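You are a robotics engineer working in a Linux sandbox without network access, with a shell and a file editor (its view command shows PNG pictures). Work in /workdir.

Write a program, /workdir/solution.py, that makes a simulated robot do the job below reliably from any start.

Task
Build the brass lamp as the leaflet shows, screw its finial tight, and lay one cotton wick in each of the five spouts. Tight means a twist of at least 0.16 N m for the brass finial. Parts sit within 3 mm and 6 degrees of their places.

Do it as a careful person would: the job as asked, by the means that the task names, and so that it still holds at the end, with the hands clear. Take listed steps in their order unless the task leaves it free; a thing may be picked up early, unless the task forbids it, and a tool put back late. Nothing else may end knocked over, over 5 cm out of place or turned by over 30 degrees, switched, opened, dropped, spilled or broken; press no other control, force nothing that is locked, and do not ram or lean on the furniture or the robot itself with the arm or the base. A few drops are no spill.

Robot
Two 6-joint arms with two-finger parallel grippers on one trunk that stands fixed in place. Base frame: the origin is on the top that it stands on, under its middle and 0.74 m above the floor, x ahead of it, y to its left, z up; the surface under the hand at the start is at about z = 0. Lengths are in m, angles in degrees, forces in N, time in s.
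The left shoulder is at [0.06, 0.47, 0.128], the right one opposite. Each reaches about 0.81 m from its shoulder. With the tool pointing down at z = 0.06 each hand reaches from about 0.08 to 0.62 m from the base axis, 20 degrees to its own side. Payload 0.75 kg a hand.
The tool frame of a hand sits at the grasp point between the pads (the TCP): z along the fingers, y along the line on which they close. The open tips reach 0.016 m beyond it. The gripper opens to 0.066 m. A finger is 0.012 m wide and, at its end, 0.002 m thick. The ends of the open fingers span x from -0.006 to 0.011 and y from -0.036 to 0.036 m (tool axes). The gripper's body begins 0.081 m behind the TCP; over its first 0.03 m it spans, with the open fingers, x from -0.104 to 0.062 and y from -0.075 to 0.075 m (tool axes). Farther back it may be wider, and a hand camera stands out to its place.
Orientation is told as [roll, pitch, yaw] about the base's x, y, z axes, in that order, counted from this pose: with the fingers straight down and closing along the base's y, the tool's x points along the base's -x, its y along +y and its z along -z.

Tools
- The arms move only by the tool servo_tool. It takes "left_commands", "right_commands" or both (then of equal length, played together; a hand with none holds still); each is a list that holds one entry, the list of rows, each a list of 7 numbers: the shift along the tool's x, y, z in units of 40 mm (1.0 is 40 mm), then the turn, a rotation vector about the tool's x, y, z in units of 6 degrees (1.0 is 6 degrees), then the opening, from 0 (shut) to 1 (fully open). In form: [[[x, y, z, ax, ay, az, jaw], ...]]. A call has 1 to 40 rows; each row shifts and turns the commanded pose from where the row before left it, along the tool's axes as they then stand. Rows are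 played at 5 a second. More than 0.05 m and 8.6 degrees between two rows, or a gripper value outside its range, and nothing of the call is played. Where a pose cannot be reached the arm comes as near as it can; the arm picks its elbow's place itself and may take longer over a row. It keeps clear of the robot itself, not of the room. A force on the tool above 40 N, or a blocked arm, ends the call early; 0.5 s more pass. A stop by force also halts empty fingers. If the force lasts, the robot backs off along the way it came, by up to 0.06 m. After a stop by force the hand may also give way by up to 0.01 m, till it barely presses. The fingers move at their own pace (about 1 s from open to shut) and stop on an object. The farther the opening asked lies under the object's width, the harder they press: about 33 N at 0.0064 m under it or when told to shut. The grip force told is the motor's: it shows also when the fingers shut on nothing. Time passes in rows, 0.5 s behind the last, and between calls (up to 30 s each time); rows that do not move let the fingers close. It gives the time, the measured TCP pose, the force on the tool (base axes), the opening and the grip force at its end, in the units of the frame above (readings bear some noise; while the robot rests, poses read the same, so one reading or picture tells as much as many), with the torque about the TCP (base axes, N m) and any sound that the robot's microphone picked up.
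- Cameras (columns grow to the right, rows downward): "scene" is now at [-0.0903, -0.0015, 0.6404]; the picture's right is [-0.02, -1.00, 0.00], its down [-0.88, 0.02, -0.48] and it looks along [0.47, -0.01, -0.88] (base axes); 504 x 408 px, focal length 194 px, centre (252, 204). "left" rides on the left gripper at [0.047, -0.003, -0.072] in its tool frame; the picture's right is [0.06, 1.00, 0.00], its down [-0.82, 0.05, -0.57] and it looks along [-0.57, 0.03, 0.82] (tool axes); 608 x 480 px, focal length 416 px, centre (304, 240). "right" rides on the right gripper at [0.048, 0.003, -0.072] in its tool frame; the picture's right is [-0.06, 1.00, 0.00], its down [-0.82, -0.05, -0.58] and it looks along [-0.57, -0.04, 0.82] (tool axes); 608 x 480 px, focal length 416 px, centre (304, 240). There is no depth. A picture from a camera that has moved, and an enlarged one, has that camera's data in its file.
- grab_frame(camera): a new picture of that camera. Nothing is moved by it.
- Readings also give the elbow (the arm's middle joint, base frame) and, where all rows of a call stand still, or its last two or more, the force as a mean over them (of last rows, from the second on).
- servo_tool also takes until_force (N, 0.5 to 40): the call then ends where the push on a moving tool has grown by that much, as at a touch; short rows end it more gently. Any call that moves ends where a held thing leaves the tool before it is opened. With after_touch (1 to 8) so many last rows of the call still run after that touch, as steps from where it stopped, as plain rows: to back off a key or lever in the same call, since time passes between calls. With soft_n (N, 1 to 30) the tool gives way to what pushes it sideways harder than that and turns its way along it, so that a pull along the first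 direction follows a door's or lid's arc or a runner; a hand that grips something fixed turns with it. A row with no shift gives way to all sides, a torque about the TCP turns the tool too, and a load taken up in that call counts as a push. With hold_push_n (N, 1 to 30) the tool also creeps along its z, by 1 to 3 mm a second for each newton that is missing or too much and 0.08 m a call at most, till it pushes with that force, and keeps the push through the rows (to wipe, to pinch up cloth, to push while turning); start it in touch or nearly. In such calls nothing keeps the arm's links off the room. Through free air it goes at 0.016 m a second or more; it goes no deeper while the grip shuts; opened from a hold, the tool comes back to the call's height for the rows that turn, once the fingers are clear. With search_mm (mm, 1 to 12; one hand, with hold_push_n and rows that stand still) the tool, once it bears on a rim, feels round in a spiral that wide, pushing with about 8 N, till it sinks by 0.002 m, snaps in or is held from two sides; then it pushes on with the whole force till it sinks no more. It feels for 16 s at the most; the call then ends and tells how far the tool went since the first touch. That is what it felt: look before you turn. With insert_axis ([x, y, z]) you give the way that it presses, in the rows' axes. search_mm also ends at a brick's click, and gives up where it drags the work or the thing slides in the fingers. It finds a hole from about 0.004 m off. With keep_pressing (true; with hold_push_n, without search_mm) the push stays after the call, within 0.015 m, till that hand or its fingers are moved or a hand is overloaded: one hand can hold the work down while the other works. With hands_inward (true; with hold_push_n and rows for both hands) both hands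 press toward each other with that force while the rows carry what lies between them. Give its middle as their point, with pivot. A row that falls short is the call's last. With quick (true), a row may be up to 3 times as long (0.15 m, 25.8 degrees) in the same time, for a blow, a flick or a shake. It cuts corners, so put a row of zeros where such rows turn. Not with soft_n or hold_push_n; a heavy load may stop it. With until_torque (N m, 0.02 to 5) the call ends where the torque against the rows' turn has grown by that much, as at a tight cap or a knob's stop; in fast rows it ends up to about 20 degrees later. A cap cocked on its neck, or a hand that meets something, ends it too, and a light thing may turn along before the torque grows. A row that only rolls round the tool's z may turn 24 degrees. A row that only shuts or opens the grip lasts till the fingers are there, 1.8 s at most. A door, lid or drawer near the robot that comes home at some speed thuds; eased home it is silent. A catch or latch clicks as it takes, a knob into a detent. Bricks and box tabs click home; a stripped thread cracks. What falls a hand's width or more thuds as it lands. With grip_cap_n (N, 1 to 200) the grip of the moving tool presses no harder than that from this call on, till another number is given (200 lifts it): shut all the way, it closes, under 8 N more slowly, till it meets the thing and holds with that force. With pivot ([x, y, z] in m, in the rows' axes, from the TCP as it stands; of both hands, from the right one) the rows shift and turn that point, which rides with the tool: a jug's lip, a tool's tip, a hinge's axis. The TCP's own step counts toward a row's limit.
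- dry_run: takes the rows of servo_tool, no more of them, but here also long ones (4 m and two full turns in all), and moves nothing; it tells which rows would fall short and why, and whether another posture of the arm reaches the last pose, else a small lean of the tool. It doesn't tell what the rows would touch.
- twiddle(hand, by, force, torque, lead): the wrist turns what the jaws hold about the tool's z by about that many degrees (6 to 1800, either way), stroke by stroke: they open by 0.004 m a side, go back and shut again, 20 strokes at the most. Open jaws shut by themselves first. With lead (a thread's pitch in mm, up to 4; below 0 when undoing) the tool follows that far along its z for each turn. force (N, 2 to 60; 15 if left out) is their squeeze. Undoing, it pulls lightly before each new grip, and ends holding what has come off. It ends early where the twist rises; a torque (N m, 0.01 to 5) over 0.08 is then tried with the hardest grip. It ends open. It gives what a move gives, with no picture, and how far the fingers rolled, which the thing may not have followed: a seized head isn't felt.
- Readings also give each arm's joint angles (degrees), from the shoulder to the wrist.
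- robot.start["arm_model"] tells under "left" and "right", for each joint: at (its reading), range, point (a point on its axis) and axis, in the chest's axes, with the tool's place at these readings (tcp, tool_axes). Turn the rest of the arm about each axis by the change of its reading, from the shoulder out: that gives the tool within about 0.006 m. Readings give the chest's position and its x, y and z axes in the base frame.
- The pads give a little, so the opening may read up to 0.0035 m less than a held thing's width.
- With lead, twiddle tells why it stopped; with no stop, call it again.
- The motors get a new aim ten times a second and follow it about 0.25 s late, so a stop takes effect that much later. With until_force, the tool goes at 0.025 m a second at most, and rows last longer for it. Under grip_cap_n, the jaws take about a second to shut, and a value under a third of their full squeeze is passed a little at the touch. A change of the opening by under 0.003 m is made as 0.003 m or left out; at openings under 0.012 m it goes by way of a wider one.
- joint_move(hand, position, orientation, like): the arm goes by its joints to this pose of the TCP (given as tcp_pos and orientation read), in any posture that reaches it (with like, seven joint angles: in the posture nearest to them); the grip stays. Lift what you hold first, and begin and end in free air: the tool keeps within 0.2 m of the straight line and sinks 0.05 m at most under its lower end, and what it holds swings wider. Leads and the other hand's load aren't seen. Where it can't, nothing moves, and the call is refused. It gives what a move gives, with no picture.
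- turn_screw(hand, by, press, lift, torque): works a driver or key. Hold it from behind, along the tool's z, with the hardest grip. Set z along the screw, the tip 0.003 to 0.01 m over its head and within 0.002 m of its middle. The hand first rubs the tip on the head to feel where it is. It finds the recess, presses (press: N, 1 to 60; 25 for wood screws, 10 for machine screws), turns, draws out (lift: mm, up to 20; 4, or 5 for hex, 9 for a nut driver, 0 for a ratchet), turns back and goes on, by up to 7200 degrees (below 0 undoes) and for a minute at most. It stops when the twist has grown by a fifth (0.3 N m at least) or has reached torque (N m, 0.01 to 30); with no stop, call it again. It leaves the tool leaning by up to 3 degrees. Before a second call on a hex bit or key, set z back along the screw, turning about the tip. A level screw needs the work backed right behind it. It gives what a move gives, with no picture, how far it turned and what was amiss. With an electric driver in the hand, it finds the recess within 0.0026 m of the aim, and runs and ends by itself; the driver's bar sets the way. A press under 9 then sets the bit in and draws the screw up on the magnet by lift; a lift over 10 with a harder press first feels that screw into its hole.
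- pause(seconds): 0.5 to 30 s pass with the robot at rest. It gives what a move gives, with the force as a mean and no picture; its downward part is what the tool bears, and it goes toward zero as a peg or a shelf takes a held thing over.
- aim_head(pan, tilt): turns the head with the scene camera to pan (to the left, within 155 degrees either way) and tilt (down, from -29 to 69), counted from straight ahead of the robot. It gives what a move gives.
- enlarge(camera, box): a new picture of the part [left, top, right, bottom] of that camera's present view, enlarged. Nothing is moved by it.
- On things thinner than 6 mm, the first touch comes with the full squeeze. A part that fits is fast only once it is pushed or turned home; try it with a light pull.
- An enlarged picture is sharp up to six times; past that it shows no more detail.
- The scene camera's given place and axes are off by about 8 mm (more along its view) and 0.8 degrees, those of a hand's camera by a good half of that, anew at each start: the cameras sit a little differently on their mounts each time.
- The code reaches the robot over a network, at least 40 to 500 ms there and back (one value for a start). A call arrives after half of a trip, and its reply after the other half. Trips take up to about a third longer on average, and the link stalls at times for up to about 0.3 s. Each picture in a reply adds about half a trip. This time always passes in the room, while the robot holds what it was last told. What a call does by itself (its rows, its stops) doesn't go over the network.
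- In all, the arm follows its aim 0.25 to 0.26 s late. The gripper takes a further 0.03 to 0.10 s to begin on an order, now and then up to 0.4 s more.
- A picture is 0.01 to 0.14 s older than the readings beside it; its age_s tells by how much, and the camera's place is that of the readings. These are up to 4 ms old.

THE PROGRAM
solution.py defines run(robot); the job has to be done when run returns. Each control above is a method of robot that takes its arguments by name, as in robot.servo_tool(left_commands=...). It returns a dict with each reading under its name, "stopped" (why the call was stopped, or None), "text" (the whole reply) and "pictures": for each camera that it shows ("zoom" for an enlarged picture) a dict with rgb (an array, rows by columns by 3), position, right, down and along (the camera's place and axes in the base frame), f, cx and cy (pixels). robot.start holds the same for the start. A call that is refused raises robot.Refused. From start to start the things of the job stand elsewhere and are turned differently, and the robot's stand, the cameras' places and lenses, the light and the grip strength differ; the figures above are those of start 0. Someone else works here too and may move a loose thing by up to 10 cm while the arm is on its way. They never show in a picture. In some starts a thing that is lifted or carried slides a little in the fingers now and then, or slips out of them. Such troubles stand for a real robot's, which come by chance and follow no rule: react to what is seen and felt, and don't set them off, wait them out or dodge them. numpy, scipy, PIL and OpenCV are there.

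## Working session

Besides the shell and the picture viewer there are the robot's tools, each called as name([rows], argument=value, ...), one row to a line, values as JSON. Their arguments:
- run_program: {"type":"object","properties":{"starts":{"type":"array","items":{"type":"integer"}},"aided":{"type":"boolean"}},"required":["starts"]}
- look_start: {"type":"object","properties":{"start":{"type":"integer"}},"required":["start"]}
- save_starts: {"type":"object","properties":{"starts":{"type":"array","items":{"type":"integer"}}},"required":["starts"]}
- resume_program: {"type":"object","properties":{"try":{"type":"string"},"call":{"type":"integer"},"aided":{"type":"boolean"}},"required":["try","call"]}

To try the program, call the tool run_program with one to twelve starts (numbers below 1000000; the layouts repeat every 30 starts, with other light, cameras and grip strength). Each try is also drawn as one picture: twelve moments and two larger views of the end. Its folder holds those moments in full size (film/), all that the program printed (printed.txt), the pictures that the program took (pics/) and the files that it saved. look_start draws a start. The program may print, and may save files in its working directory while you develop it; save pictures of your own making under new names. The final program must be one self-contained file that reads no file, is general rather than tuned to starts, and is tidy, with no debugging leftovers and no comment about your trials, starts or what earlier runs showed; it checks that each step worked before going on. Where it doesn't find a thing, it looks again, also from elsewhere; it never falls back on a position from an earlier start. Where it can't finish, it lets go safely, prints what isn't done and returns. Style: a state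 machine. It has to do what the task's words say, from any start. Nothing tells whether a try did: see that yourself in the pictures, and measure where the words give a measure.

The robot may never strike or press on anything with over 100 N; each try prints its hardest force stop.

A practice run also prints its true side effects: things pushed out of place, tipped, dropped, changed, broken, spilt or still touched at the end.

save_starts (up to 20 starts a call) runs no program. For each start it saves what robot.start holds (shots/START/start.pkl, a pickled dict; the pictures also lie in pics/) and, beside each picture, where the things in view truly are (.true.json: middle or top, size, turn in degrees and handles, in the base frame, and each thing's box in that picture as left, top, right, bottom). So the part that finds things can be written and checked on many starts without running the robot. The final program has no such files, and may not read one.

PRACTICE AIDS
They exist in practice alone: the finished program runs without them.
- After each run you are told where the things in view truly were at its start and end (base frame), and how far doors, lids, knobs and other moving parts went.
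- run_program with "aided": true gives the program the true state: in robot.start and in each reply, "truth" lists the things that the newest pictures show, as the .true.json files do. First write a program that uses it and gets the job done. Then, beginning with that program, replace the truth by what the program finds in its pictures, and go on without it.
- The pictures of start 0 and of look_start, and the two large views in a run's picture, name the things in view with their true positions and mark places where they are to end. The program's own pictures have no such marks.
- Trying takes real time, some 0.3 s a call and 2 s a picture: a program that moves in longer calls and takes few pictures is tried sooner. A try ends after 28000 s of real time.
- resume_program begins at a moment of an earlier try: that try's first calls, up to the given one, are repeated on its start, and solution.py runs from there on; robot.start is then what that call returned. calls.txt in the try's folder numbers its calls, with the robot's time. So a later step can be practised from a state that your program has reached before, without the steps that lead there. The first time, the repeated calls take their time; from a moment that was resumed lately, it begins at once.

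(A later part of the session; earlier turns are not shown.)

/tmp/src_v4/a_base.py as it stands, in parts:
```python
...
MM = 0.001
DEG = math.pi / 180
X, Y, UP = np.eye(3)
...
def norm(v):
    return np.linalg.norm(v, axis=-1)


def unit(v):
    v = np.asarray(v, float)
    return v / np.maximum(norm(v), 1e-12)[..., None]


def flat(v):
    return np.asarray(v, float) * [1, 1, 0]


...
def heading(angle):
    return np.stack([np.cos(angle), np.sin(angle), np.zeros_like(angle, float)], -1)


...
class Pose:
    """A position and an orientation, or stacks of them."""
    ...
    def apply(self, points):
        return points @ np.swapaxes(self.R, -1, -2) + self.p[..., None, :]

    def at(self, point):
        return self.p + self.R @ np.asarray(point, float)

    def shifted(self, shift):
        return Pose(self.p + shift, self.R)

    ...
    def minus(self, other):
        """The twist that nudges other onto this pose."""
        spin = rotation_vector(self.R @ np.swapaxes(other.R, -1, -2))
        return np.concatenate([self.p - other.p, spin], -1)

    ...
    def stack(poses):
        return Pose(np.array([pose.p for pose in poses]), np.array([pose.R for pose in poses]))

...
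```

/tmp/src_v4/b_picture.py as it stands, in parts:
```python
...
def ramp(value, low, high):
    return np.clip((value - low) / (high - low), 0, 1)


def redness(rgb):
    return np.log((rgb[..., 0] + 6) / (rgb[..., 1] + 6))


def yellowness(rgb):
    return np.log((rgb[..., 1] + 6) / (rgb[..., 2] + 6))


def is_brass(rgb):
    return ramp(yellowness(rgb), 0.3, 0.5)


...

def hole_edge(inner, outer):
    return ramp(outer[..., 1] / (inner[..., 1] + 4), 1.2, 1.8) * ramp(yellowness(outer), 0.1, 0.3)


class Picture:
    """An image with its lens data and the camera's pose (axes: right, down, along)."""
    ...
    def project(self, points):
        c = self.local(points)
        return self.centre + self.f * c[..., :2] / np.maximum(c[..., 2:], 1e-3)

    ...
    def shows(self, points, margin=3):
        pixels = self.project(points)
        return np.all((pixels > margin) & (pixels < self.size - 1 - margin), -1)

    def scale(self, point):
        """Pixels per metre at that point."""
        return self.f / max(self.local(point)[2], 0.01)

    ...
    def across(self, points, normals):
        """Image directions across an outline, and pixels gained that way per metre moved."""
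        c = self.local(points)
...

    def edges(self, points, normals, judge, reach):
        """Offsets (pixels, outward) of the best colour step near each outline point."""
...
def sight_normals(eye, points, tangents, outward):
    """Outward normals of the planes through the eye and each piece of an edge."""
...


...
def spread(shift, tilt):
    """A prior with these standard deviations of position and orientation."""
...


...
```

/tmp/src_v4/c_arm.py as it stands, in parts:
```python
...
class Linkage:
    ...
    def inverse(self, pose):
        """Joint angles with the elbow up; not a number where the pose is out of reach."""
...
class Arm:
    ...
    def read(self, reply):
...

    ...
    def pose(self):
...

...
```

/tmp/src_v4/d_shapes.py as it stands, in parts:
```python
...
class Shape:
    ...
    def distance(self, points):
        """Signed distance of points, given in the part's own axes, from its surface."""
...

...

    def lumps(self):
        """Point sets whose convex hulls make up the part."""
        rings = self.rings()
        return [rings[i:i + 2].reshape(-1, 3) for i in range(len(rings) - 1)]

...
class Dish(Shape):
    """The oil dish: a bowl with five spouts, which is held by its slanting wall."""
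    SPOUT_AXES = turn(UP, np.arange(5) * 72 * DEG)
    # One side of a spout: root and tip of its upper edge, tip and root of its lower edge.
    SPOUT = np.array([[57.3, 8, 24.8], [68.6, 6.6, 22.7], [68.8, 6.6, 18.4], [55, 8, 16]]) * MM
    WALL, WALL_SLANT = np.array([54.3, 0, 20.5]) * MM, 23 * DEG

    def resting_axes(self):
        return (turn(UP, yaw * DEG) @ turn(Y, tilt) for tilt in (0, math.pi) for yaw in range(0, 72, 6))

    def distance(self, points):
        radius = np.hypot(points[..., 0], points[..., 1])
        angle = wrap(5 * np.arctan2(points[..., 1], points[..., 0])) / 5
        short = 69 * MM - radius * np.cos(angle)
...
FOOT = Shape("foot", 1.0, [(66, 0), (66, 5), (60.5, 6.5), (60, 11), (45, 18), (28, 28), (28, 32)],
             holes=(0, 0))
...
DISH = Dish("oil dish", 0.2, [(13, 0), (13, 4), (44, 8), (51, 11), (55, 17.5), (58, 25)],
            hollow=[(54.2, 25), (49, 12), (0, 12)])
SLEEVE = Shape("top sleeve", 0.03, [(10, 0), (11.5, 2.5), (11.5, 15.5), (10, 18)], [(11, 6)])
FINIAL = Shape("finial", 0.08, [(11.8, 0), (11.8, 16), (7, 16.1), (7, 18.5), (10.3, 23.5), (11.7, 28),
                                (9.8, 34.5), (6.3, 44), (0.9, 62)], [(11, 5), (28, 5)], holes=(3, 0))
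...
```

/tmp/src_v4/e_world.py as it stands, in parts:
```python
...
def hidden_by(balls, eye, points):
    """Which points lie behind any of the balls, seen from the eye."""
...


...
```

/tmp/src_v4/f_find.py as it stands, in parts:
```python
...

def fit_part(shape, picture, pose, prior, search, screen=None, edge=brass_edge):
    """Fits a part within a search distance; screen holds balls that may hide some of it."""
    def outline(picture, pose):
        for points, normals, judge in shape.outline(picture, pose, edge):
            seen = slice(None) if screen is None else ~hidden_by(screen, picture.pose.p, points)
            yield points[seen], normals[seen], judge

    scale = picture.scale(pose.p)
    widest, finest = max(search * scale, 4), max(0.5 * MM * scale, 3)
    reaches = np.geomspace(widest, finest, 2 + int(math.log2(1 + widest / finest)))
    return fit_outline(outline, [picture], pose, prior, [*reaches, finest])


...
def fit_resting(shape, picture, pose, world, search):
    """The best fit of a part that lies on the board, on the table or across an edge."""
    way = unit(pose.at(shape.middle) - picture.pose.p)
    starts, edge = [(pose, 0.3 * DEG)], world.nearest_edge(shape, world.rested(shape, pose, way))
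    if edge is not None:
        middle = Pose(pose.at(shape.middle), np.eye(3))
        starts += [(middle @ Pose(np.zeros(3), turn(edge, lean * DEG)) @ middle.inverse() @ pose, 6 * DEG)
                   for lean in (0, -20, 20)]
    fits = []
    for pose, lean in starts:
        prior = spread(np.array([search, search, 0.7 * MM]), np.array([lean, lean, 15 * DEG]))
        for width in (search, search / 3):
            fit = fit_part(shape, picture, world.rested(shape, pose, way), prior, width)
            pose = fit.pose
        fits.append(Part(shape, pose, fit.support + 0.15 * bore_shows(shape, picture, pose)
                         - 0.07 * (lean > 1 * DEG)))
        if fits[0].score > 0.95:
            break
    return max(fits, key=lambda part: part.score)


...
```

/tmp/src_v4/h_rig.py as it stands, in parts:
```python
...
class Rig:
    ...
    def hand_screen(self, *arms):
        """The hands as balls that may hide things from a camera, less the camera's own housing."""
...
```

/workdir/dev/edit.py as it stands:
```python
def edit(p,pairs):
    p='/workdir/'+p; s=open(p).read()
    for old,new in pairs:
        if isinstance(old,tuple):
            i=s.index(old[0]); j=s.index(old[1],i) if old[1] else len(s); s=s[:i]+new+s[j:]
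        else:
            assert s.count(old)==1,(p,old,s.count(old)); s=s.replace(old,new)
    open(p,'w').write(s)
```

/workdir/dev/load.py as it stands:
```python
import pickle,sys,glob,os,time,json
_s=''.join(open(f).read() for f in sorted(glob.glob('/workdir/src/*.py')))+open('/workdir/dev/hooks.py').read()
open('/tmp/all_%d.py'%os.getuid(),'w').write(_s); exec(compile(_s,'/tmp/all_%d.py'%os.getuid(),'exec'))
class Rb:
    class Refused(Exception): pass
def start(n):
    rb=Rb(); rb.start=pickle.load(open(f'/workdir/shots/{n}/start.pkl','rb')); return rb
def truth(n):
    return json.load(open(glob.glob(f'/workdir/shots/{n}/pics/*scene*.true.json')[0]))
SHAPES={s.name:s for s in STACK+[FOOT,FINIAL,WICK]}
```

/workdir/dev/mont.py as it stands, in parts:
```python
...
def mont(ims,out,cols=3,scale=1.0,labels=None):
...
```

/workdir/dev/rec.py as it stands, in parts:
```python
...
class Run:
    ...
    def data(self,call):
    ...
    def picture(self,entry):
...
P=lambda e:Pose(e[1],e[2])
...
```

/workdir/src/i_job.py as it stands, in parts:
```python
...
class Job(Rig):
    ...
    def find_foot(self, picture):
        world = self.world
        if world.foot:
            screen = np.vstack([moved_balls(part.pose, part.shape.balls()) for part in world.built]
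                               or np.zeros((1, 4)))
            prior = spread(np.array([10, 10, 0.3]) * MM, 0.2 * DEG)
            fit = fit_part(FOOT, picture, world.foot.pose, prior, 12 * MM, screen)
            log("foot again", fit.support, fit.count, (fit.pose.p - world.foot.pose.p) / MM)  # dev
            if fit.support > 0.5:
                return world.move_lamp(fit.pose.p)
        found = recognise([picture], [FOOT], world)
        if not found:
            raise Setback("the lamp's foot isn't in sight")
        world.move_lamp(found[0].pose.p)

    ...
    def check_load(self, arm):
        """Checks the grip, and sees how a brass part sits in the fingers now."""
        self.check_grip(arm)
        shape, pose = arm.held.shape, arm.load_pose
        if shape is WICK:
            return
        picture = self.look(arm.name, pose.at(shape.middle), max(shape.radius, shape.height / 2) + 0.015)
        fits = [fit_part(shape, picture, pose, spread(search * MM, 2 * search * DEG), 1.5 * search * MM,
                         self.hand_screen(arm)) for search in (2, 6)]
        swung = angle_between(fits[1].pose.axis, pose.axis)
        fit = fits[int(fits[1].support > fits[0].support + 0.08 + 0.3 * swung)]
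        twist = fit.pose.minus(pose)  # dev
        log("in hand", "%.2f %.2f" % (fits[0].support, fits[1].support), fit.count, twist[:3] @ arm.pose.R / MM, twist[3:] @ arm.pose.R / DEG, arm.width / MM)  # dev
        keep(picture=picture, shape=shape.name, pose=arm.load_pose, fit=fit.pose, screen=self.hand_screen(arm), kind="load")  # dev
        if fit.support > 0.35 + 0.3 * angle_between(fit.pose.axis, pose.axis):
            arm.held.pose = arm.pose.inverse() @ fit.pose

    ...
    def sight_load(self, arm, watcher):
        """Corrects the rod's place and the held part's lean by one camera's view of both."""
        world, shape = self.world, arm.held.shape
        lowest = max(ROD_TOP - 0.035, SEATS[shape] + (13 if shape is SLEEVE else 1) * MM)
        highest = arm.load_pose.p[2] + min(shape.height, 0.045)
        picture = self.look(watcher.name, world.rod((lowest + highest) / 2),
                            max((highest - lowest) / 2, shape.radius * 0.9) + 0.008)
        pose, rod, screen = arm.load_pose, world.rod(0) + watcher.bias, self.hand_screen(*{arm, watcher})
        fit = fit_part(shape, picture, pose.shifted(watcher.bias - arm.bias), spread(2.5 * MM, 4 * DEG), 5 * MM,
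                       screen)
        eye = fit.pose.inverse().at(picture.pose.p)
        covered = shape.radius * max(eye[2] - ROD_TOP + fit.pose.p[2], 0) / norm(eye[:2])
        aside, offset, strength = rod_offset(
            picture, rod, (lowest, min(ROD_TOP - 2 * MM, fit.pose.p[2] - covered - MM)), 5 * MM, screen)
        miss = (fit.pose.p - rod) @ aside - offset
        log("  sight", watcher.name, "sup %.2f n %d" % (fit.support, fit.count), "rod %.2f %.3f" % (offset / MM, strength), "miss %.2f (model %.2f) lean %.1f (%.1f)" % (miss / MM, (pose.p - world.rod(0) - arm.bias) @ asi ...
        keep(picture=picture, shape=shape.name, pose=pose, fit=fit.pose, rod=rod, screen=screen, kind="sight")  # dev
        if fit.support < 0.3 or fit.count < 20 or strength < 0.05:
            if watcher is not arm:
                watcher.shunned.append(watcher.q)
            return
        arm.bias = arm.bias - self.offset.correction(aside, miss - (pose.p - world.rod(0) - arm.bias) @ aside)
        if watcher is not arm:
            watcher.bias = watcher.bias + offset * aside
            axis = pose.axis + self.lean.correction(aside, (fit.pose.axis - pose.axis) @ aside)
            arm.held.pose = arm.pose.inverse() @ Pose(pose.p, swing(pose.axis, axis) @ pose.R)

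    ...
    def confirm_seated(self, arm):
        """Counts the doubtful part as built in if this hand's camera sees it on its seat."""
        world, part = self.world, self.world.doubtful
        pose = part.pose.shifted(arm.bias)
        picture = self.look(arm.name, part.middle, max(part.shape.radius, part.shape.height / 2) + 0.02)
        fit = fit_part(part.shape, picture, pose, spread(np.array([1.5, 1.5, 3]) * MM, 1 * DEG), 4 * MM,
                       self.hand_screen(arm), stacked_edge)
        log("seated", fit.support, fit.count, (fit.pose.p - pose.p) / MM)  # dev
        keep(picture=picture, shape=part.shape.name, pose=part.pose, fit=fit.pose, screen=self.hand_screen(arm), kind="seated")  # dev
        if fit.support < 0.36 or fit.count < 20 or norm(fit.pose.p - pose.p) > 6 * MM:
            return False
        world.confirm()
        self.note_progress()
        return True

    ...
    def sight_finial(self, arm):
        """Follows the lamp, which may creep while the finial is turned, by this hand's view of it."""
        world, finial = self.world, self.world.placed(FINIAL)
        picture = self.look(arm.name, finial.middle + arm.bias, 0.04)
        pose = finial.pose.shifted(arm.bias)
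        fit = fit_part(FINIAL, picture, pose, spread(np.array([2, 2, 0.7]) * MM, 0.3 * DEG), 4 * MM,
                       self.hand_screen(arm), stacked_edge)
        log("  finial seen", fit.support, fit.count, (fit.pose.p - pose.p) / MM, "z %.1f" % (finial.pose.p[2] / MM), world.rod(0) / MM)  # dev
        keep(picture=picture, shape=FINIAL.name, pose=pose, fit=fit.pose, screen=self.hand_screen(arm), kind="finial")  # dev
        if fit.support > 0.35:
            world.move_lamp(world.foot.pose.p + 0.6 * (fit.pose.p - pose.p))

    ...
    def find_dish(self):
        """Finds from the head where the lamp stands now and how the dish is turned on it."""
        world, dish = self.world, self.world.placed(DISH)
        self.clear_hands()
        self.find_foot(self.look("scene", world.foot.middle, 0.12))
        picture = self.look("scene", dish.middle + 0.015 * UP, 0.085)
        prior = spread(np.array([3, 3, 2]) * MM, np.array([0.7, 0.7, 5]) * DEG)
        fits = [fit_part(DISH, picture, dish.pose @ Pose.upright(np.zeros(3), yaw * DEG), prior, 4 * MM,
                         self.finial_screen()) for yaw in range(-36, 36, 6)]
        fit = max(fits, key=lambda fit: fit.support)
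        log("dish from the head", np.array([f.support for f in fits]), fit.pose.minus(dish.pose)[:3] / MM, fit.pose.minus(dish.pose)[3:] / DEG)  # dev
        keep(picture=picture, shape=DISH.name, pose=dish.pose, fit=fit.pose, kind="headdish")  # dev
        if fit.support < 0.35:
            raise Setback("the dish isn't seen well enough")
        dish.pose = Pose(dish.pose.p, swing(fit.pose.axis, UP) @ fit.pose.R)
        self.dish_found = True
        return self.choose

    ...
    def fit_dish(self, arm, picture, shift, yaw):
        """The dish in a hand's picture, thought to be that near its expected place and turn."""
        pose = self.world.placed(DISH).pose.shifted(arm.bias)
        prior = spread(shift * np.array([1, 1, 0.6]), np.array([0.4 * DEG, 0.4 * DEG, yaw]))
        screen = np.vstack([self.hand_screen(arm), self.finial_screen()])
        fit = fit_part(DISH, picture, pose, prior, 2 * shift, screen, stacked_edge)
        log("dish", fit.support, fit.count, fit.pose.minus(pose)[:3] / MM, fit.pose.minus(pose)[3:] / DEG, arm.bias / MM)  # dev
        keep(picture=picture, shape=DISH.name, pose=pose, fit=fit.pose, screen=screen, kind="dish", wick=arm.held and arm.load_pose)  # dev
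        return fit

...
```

```bash
cd /workdir; cat > /tmp/e2.py <<'EOF'
exec(open('/workdir/dev/edit.py').read())
edit('src/b_picture.py',[
('''def hole_edge(inner, outer):
''','''def shiny_edge(inner, outer):
    """The edge of brass that may be white with glare."""
    return (0.1 + 0.9 * np.maximum(is_brass(inner), ramp(inner[..., 1], 195, 220))) * (1 - 0.6 * is_brass(outer))


def wall_top_edge(inner, outer):
    return is_brass(inner) * ramp(outer[..., 1] / (inner[..., 1] + 4), 1.1, 1.4)


def wall_foot_edge(inner, outer):
    return wall_top_edge(outer, inner)


def hole_edge(inner, outer):
'''),
])
edit('src/d_shapes.py',[
('''    def lumps(self):
        spout =''','''    def bowl_outline(self, picture, pose):
        """The silhouette, and both edges of the dark inner wall, which glare doesn't reach."""
        yield next(self.outline(picture, pose, shiny_edge))
        eye = pose.inverse().at(picture.pose.p)
        angles = (np.arange(5)[:, None] * 72 + np.arange(12, 61, 3)).ravel() * DEG
        for (radius, height), judge in zip(self.BOWL * MM, (wall_top_edge, wall_foot_edge)):
            radial = heading(angles)
            points = radius * radial + height * UP
            probes = points[:, None] + unit(eye - points)[:, None] * np.arange(3, 40, 2)[:, None] * MM
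            wall_shows = np.sum((eye - points) * (0.37 * UP - 0.93 * radial), 1) > 0.05 * norm(eye - points)
            seen = wall_shows & (self.distance(probes).min(1) > 0)
            normals = sight_normals(eye, points, np.cross(UP, radial), radial)
            yield pose.apply(points[seen]), normals[seen] @ pose.R.T, judge

    def lumps(self):
        spout ='''),
('''    WALL, WALL_SLANT =''','''    BOWL = np.array([(54.2, 25), (49, 12)])
    WALL, WALL_SLANT ='''),
('hollow=[(54.2, 25), (49, 12), (0, 12)])','hollow=[*Dish.BOWL.tolist(), (0, 12)])'),
])
edit('src/f_find.py',[
('''def fit_part(shape, picture, pose, prior, search, screen=None, edge=brass_edge):
    """Fits a part within a search distance; screen holds balls that may hide some of it."""
    def outline(picture, pose):
        for points, normals, judge in shape.outline(picture, pose, edge):
''','''def fit_part(edges, picture, pose, prior, search, screen=None):
    """Fits a part's edges within a search distance; screen holds balls that may hide some."""
    def outline(picture, pose):
        for points, normals, judge in edges(picture, pose):
'''),
('fit_part(shape, picture, world.rested','fit_part(shape.outline, picture, world.rested'),
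])
edit('src/d_shapes.py',[
('''    def lumps(self):
        """Point sets''','''    def stacked_outline(self, picture, pose):
        return self.outline(picture, pose, stacked_edge)

    def lumps(self):
        """Point sets'''),
])
edit('src/i_job.py',[
('fit_part(FOOT, picture','fit_part(FOOT.outline, picture'),
('[fit_part(shape, picture, pose, spread(search','[fit_part(shape.outline, picture, pose, spread(search'),
('''fit_part(shape, picture, pose.shifted(watcher.bias - arm.bias), spread(2.5 * MM, 4 * DEG), 5 * MM,
                       screen)''','''fit_part(shape.outline, picture, pose.shifted(watcher.bias - arm.bias), spread(2.5 * MM, 4 * DEG),
                       5 * MM, screen)'''),
('''fit_part(part.shape, picture, pose, spread(np.array([1.5, 1.5, 3]) * MM, 1 * DEG), 4 * MM,
                       self.hand_screen(arm), stacked_edge)''','''fit_part(part.shape.stacked_outline, picture, pose, spread(np.array([1.5, 1.5, 3]) * MM, 1 * DEG),
                       4 * MM, self.hand_screen(arm))'''),
('''fit_part(FINIAL, picture, pose, spread(np.array([2, 2, 0.7]) * MM, 0.3 * DEG), 4 * MM,
                       self.hand_screen(arm), stacked_edge)''','''fit_part(FINIAL.stacked_outline, picture, pose, spread(np.array([2, 2, 0.7]) * MM, 0.3 * DEG),
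                       4 * MM, self.hand_screen(arm))'''),
('[fit_part(DISH, picture, dish.pose @','[fit_part(DISH.outline, picture, dish.pose @'),
('fit_part(DISH, picture, pose, prior, 2 * shift, screen, stacked_edge)','fit_part(DISH.bowl_outline, picture, pose, prior, 2 * shift, screen)'),
])
EOF
python /tmp/e2.py; cat > dev/t35.py <<'EOF'
"""collects top views with truth -> /tmp/tops_RUN.pkl"""
exec(open('/workdir/dev/rec.py').read().split("if __name__")[0])
out=[]
for d in sorted(glob.glob(f'/workdir/runs/{sys.argv[1]}_start*')):
    tag=os.path.basename(d); r=Run(tag)
    for k,(c,l,_) in enumerate(r.snaps):
        if l!='inspect': continue
        for e in r.kept:
            if e.get('kind')=='dish' and c<e['call']<=r.snaps[k+1][0]:
                T=r.record[e['call']-1][2].get('truth') or []
                f=[t for t in T if 'foot' in t['name']]; W=[t for t in T if 'wick' in t['name'] and t['centre'][2]>0.18]
                job=r.job(c)
                out.append(dict(tag=tag,entry=e,data=r.data(e['picture'][1]),foot=f and f[0]['centre'],wicks=W,truth=T))
                print(tag,e['call'],len(f),len(W))
pickle.dump(out,open(f'/tmp/tops_{sys.argv[1]}.pkl','wb'))
EOF
OMP_NUM_THREADS=1 python dev/t35.py 016 | tr '\n' ';'
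cat > dev/t36.py <<'EOF'
exec(open('/workdir/dev/rec.py').read().split("if __name__")[0])
D=pickle.load(open('/tmp/tops_016.pkl','rb')); ims=[];labs=[]
for d in D:
    e=d['entry']; p=Picture(d['data']); p.pose=Pose(*e['picture'][2:]); pose=P(e['pose'])
    shift=4*MM; prior=spread(shift*np.array([1,1,0.6]),np.array([0.4*DEG,0.4*DEG,3*DEG]))
    fit=fit_part(DISH.bowl_outline,p,pose,prior,2*shift,e['screen'])
    print(d['tag'],e['call'],'%.2f'%fit.support,fit.count,fit.pose.minus(pose)[:3]/MM,fit.pose.minus(pose)[3:]/DEG,'old',P(e['fit']).minus(pose)[:3]/MM)
    im=p.rgb.astype(np.uint8).copy()
    for pts,n,j in DISH.bowl_outline(p,fit.pose):
        for u in p.project(pts): cv2.circle(im,tuple(np.int32(u*8).tolist()),10,(0,255,255),-1,cv2.LINE_AA,3)
    ims.append(im[:,64:-64]); labs.append(d['tag'][4:]+' %d'%e['call'])
mont(ims[::3][:8],'/workdir/pics/a.png',4,1,labs[::3][:8])
EOF
echo; OMP_NUM_THREADS=1 python dev/t36.py
```

```text
016_start0 452 1 5;016_start0 455 1 5;016_start0 538 1 5;016_start0 541 1 5;016_start0 605 1 5;016_start0 608 1 5;016_start0 688 1 5;016_start0 691 1 5;016_start0 738 1 5;016_start0 741 1 5;016_start1 491 1 5;016_start1 494 1 5;016_start13 545 1 5;016_start13 548 1 5;016_start14 461 1 5;016_start18 484 1 5;016_start18 520 1 5;016_start18 555 1 5;016_start2 494 1 5;016_start22 470 1 5;016_start3 497 1 5;016_start3 500 1 5;016_start3 526 1 5;016_start3 529 1 5;016_start3 542 1 5;016_start3 545 1 5;016_start3 576 1 5;016_start3 579 1 5;016_start4 466 1 5;016_start4 469 1 5;016_start4 523 1 5;016_start4 526 1 5;016_start5 575 1 5;016_start5 608 1 5;
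016_start0 452 0.65 290 [ 0.29 -1.28 -1.33] [-0.02  0.09  0.21] old [ 1.89 -0.38 -8.75]
016_start0 455 0.66 285 [ 0.32  0.33 -0.81] [-0.11  0.01  0.05] old [ 2.42  1.23 -8.44]
016_start0 538 0.66 289 [ 1.58 -1.44 -0.82] [-0.06  0.11 -0.84] old [ 3.08 -0.47 -8.04]
016_start0 541 0.67 284 [-0.08 -0.48 -0.74] [-0.08  0.03 -0.92] old [  1.09  -1.69 -16.9 ]
016_start0 605 0.66 289 [ 1.04 -1.36 -1.05] [-0.06  0.1  -0.81] old [ 2.55 -0.46 -8.13]
016_start0 608 0.65 283 [-1.    0.08 -0.72] [-0.13  0.02 -0.91] old [ 1.34  0.86 -8.22]
016_start0 688 0.66 288 [ 1.57 -1.65 -1.19] [-0.04  0.1  -0.79] old [ 3.07 -0.73 -8.45]
016_start0 691 0.67 284 [-0.73 -0.19 -0.98] [-0.09  0.05 -0.92] old [-0.79  1.29 -8.19]
016_start0 738 0.66 288 [ 1.59 -0.5  -0.98] [-0.04  0.12 -0.9 ] old [ 3.14  0.4  -8.28]
016_start0 741 0.66 283 [-1.03 -0.01 -1.04] [-0.09  0.01 -1.05] old [ 1.36  0.51 -8.58]
016_start1 491 0.64 285 [ 0.48 -0.14 -0.22] [-0.05  0.11  0.27] old [ 0.54 -0.21 -0.44]
016_start1 494 0.68 288 [-0.66 -0.86 -0.41] [-0.03  0.08  0.19] old [-0.64 -0.79 -0.57]
016_start13 545 0.67 283 [ 0.38 -0.37 -0.41] [-0.07  0.02  0.43] old [ 1.48  0.43 -7.71]
016_start13 548 0.68 286 [0.07 0.75 0.14] [-0.06  0.11  0.49] old [ 0.1   0.83 -0.27]
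016_start14 461 0.64 290 [-0.26  0.12 -0.25] [-0.04  0.09 -0.29] old [ 1.5  -0.34 -7.84]
016_start18 484 0.68 286 [-0.14 -0.79 -0.86] [-0.02  0.11  0.41] old [-0.15 -0.77 -1.13]
016_start18 520 0.68 286 [-0.12 -0.88 -0.9 ] [-0.02  0.08  0.1 ] old [-0.14 -0.89 -1.15]
016_start18 555 0.69 286 [-0.11 -0.89 -0.8 ] [-0.04  0.09  0.12] old [-0.12 -0.86 -1.09]
016_start2 494 0.65 287 [-0.33  0.21  0.06] [-0.04  0.05 -0.22] old [-0.33  0.13 -0.11]
016_start22 470 0.64 284 [ 0.11 -0.95 -0.15] [-0.06  0.07 -0.26] old [ 0.05  0.89 -7.56]
016_start3 497 0.69 287 [ 0.65 -0.57  0.35] [-0.07  0.13 -0.11] old [ 0.68 -0.55  0.03]
016_start3 500 0.66 284 [-0.66 -0.28 -0.76] [-0.11  0.02 -0.16] old [ 1.01  0.73 -8.62]
016_start3 526 0.68 287 [ 0.52 -0.36  0.17] [-0.06  0.08 -0.08] old [ 0.49 -0.3  -0.24]
016_start3 529 0.66 284 [-0.14  0.14 -0.6 ] [-0.12  0.03 -0.18] old [ 2.37  0.07 -7.95]
016_start3 542 0.70 286 [ 0.29 -0.42  0.18] [-0.07  0.1  -0.09] old [ 0.3  -0.38 -0.17]
016_start3 545 0.66 284 [-0.23  0.21 -0.69] [-0.1   0.02 -0.16] old [ 2.29  0.16 -7.98]
016_start3 576 0.70 286 [ 0.25 -0.3   0.36] [-0.08  0.12 -0.05] old [ 0.24 -0.27  0.03]
016_start3 579 0.66 285 [-0.1   0.35 -0.46] [-0.09  0.01 -0.14] old [ 1.59  1.38 -8.34]
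016_start4 466 0.63 284 [0.48 0.97 1.08] [-0.07  0.13  0.08] old [0.54 0.92 1.22]
016_start4 469 0.71 287 [ 1.59 -3.81  0.2 ] [-0.08  0.14  0.07] old [ 1.65 -3.74 -0.23]
016_start4 523 0.63 284 [ 0.3  -0.17  0.07] [-0.07  0.09  0.12] old [ 0.34 -0.21  0.25]
016_start4 526 0.71 287 [ 1.46 -3.54  0.17] [-0.09  0.16  0.12] old [ 1.51 -3.45 -0.32]
016_start5 575 0.69 286 [1.06 0.37 0.51] [-0.03  0.03  0.21] old [1.09 0.4  0.28]
016_start5 608 0.69 287 [0.61 0.82 1.46] [-0.08  0.07  0.33] old [0.63 0.86 1.29]
```

View /workdir/pics/a.png

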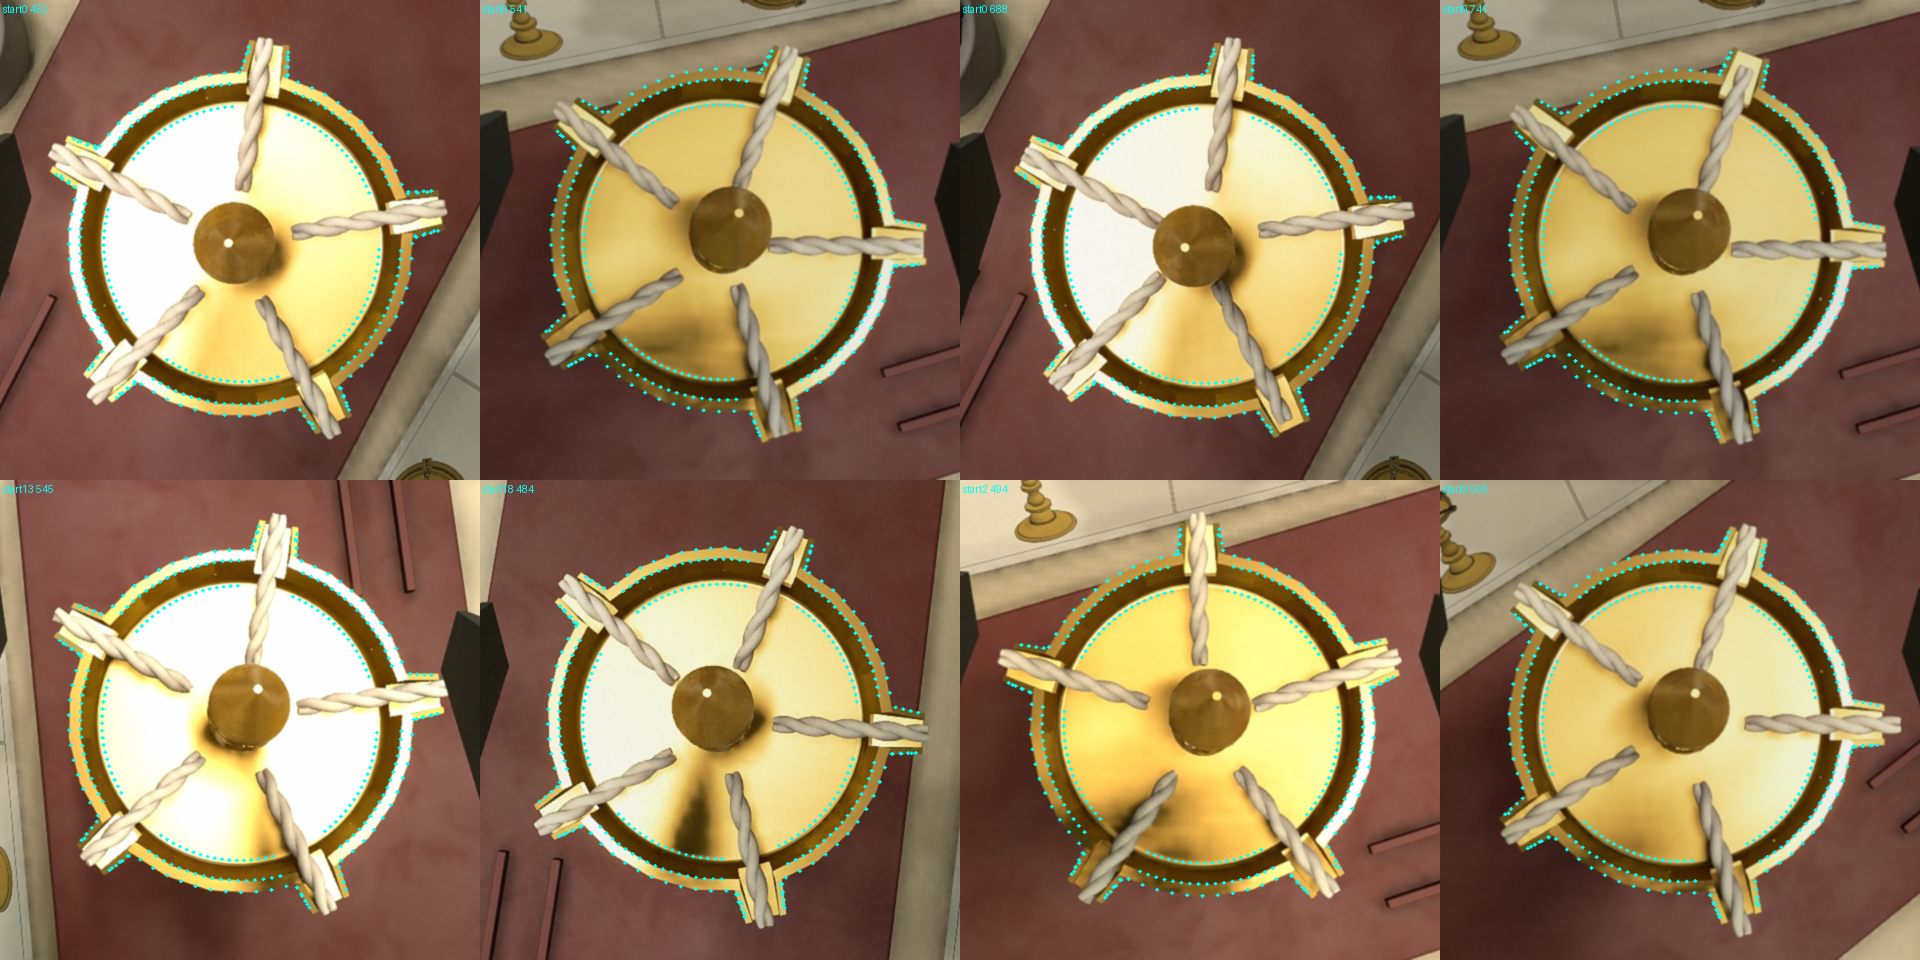

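```bash
cd /workdir; cat > dev/t37.py <<'EOF'
exec(open('/workdir/dev/rec.py').read().split("if __name__")[0])
D=pickle.load(open('/tmp/tops_016.pkl','rb')); L=pickle.load(open('/tmp/lays_016.pkl','rb'))
for name,S,shift in (('top',D,4*MM),('close',L,1.5*MM)):
  R=[[],[],[]]
  for d in S:
    e=d['entry']; p=Picture(d['data']); p.pose=Pose(*e['picture'][2:]); pose=P(e['pose'])
    prior=spread(shift*np.array([1,1,0.6]),np.array([0.4*DEG,0.4*DEG,3*DEG]))
    fit=fit_part(DISH.bowl_outline,p,pose,prior,2*shift,e['screen'])
    for k,(pts,n,j) in enumerate(DISH.bowl_outline(p,fit.pose)):
        s=p.shows(pts)&~hidden_by(e['screen'],p.pose.p,pts)
        if s.sum()<3: continue
        pts,n=pts[s],n[s]
        o,w=p.edges(pts,n,j,2.5*MM*p.scale(pts.mean(0))); g=p.across(pts,n)[1]
        rad=unit(flat(pts-fit.pose.p)); rr=norm(flat(pts-fit.pose.p))
        R[k]+= [(a/norm(gg)/MM,gg@r_/norm(gg),gg[2]/norm(gg)) for a,b,gg,r_,q in zip(o,w,g,rad,rr) if b>0.9 and q<0.0585]
  for k in range(3):
    A=np.array(R[k]); 
    sol=least_squares(lambda x:A[:,1:]@x-A[:,0],[0,0],loss='cauchy',f_scale=0.4).x
    print(name,k,len(A),np.percentile(A[:,0],[10,25,50,75,90]),'dr,dz',sol)
EOF
OMP_NUM_THREADS=1 python dev/t37.py
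```

```text
top 0 1905 [-0.25 -0.17 -0.07  0.06  0.19] dr,dz [-0.24  0.72]
top 1 2811 [-0.17 -0.11 -0.03  0.07  0.28] dr,dz [-0.06  0.23]
top 2 2889 [0.74 0.92 1.28 1.48 1.66] dr,dz [1.   1.39]
close 0 1700 [-1.73 -0.66 -0.19  0.02  0.26] dr,dz [-0.16 -0.1 ]
close 1 2042 [-0.37 -0.13  0.02  0.29  1.65] dr,dz [-0.02  0.16]
close 2 2121 [-0.03  0.21  0.84  1.42  1.84] dr,dz [0.77 0.79]
```

```bash
cd /workdir; cat > /tmp/e3.py <<'EOF'
exec(open('/workdir/dev/edit.py').read())
edit('src/d_shapes.py',[
('BOWL = np.array([(54.2, 25), (49, 12)])','BOWL = np.array([(54.2, 25), (50, 13)])'),
('hollow=[*Dish.BOWL.tolist(), (0, 12)])','hollow=[*Dish.BOWL.tolist(), (49, 12), (0, 12)])'),
])
EOF
python /tmp/e3.py; cat > dev/t38.py <<'EOF'
exec(open('/workdir/dev/rec.py').read().split("if __name__")[0])
D=pickle.load(open('/tmp/tops_016.pkl','rb')); ims=[];labs=[]
for d in [D[i] for i in (0,12,14,15,19,28,10,22)]:
    e=d['entry']; p=Picture(d['data']); rgb=p.rgb[:,64:-64]
    top=ndimage.maximum_filter(ndimage.median_filter(rgb[...,1],5),121)
    y=yellowness(rgb); r=redness(rgb)
    c=ramp(y,0.42,0.25)*ramp(r,0.25,0.15)
    smooth=ndimage.maximum_filter(rgb[...,1],5)-ndimage.minimum_filter(rgb[...,1],5)
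    glare=ramp(rgb[...,1]/top,0.93,0.97)
    ims.append(np.uint8(255*np.stack([c*(1-glare),c*(1-glare),np.maximum(glare*0.6,c*(1-glare))],-1))); labs.append(d['tag'][4:]+' %d'%e['call'])
mont(ims,'/workdir/pics/a.png',4,1,labs)
EOF
OMP_NUM_THREADS=1 python dev/t38.py
```

```text
(no output)
```

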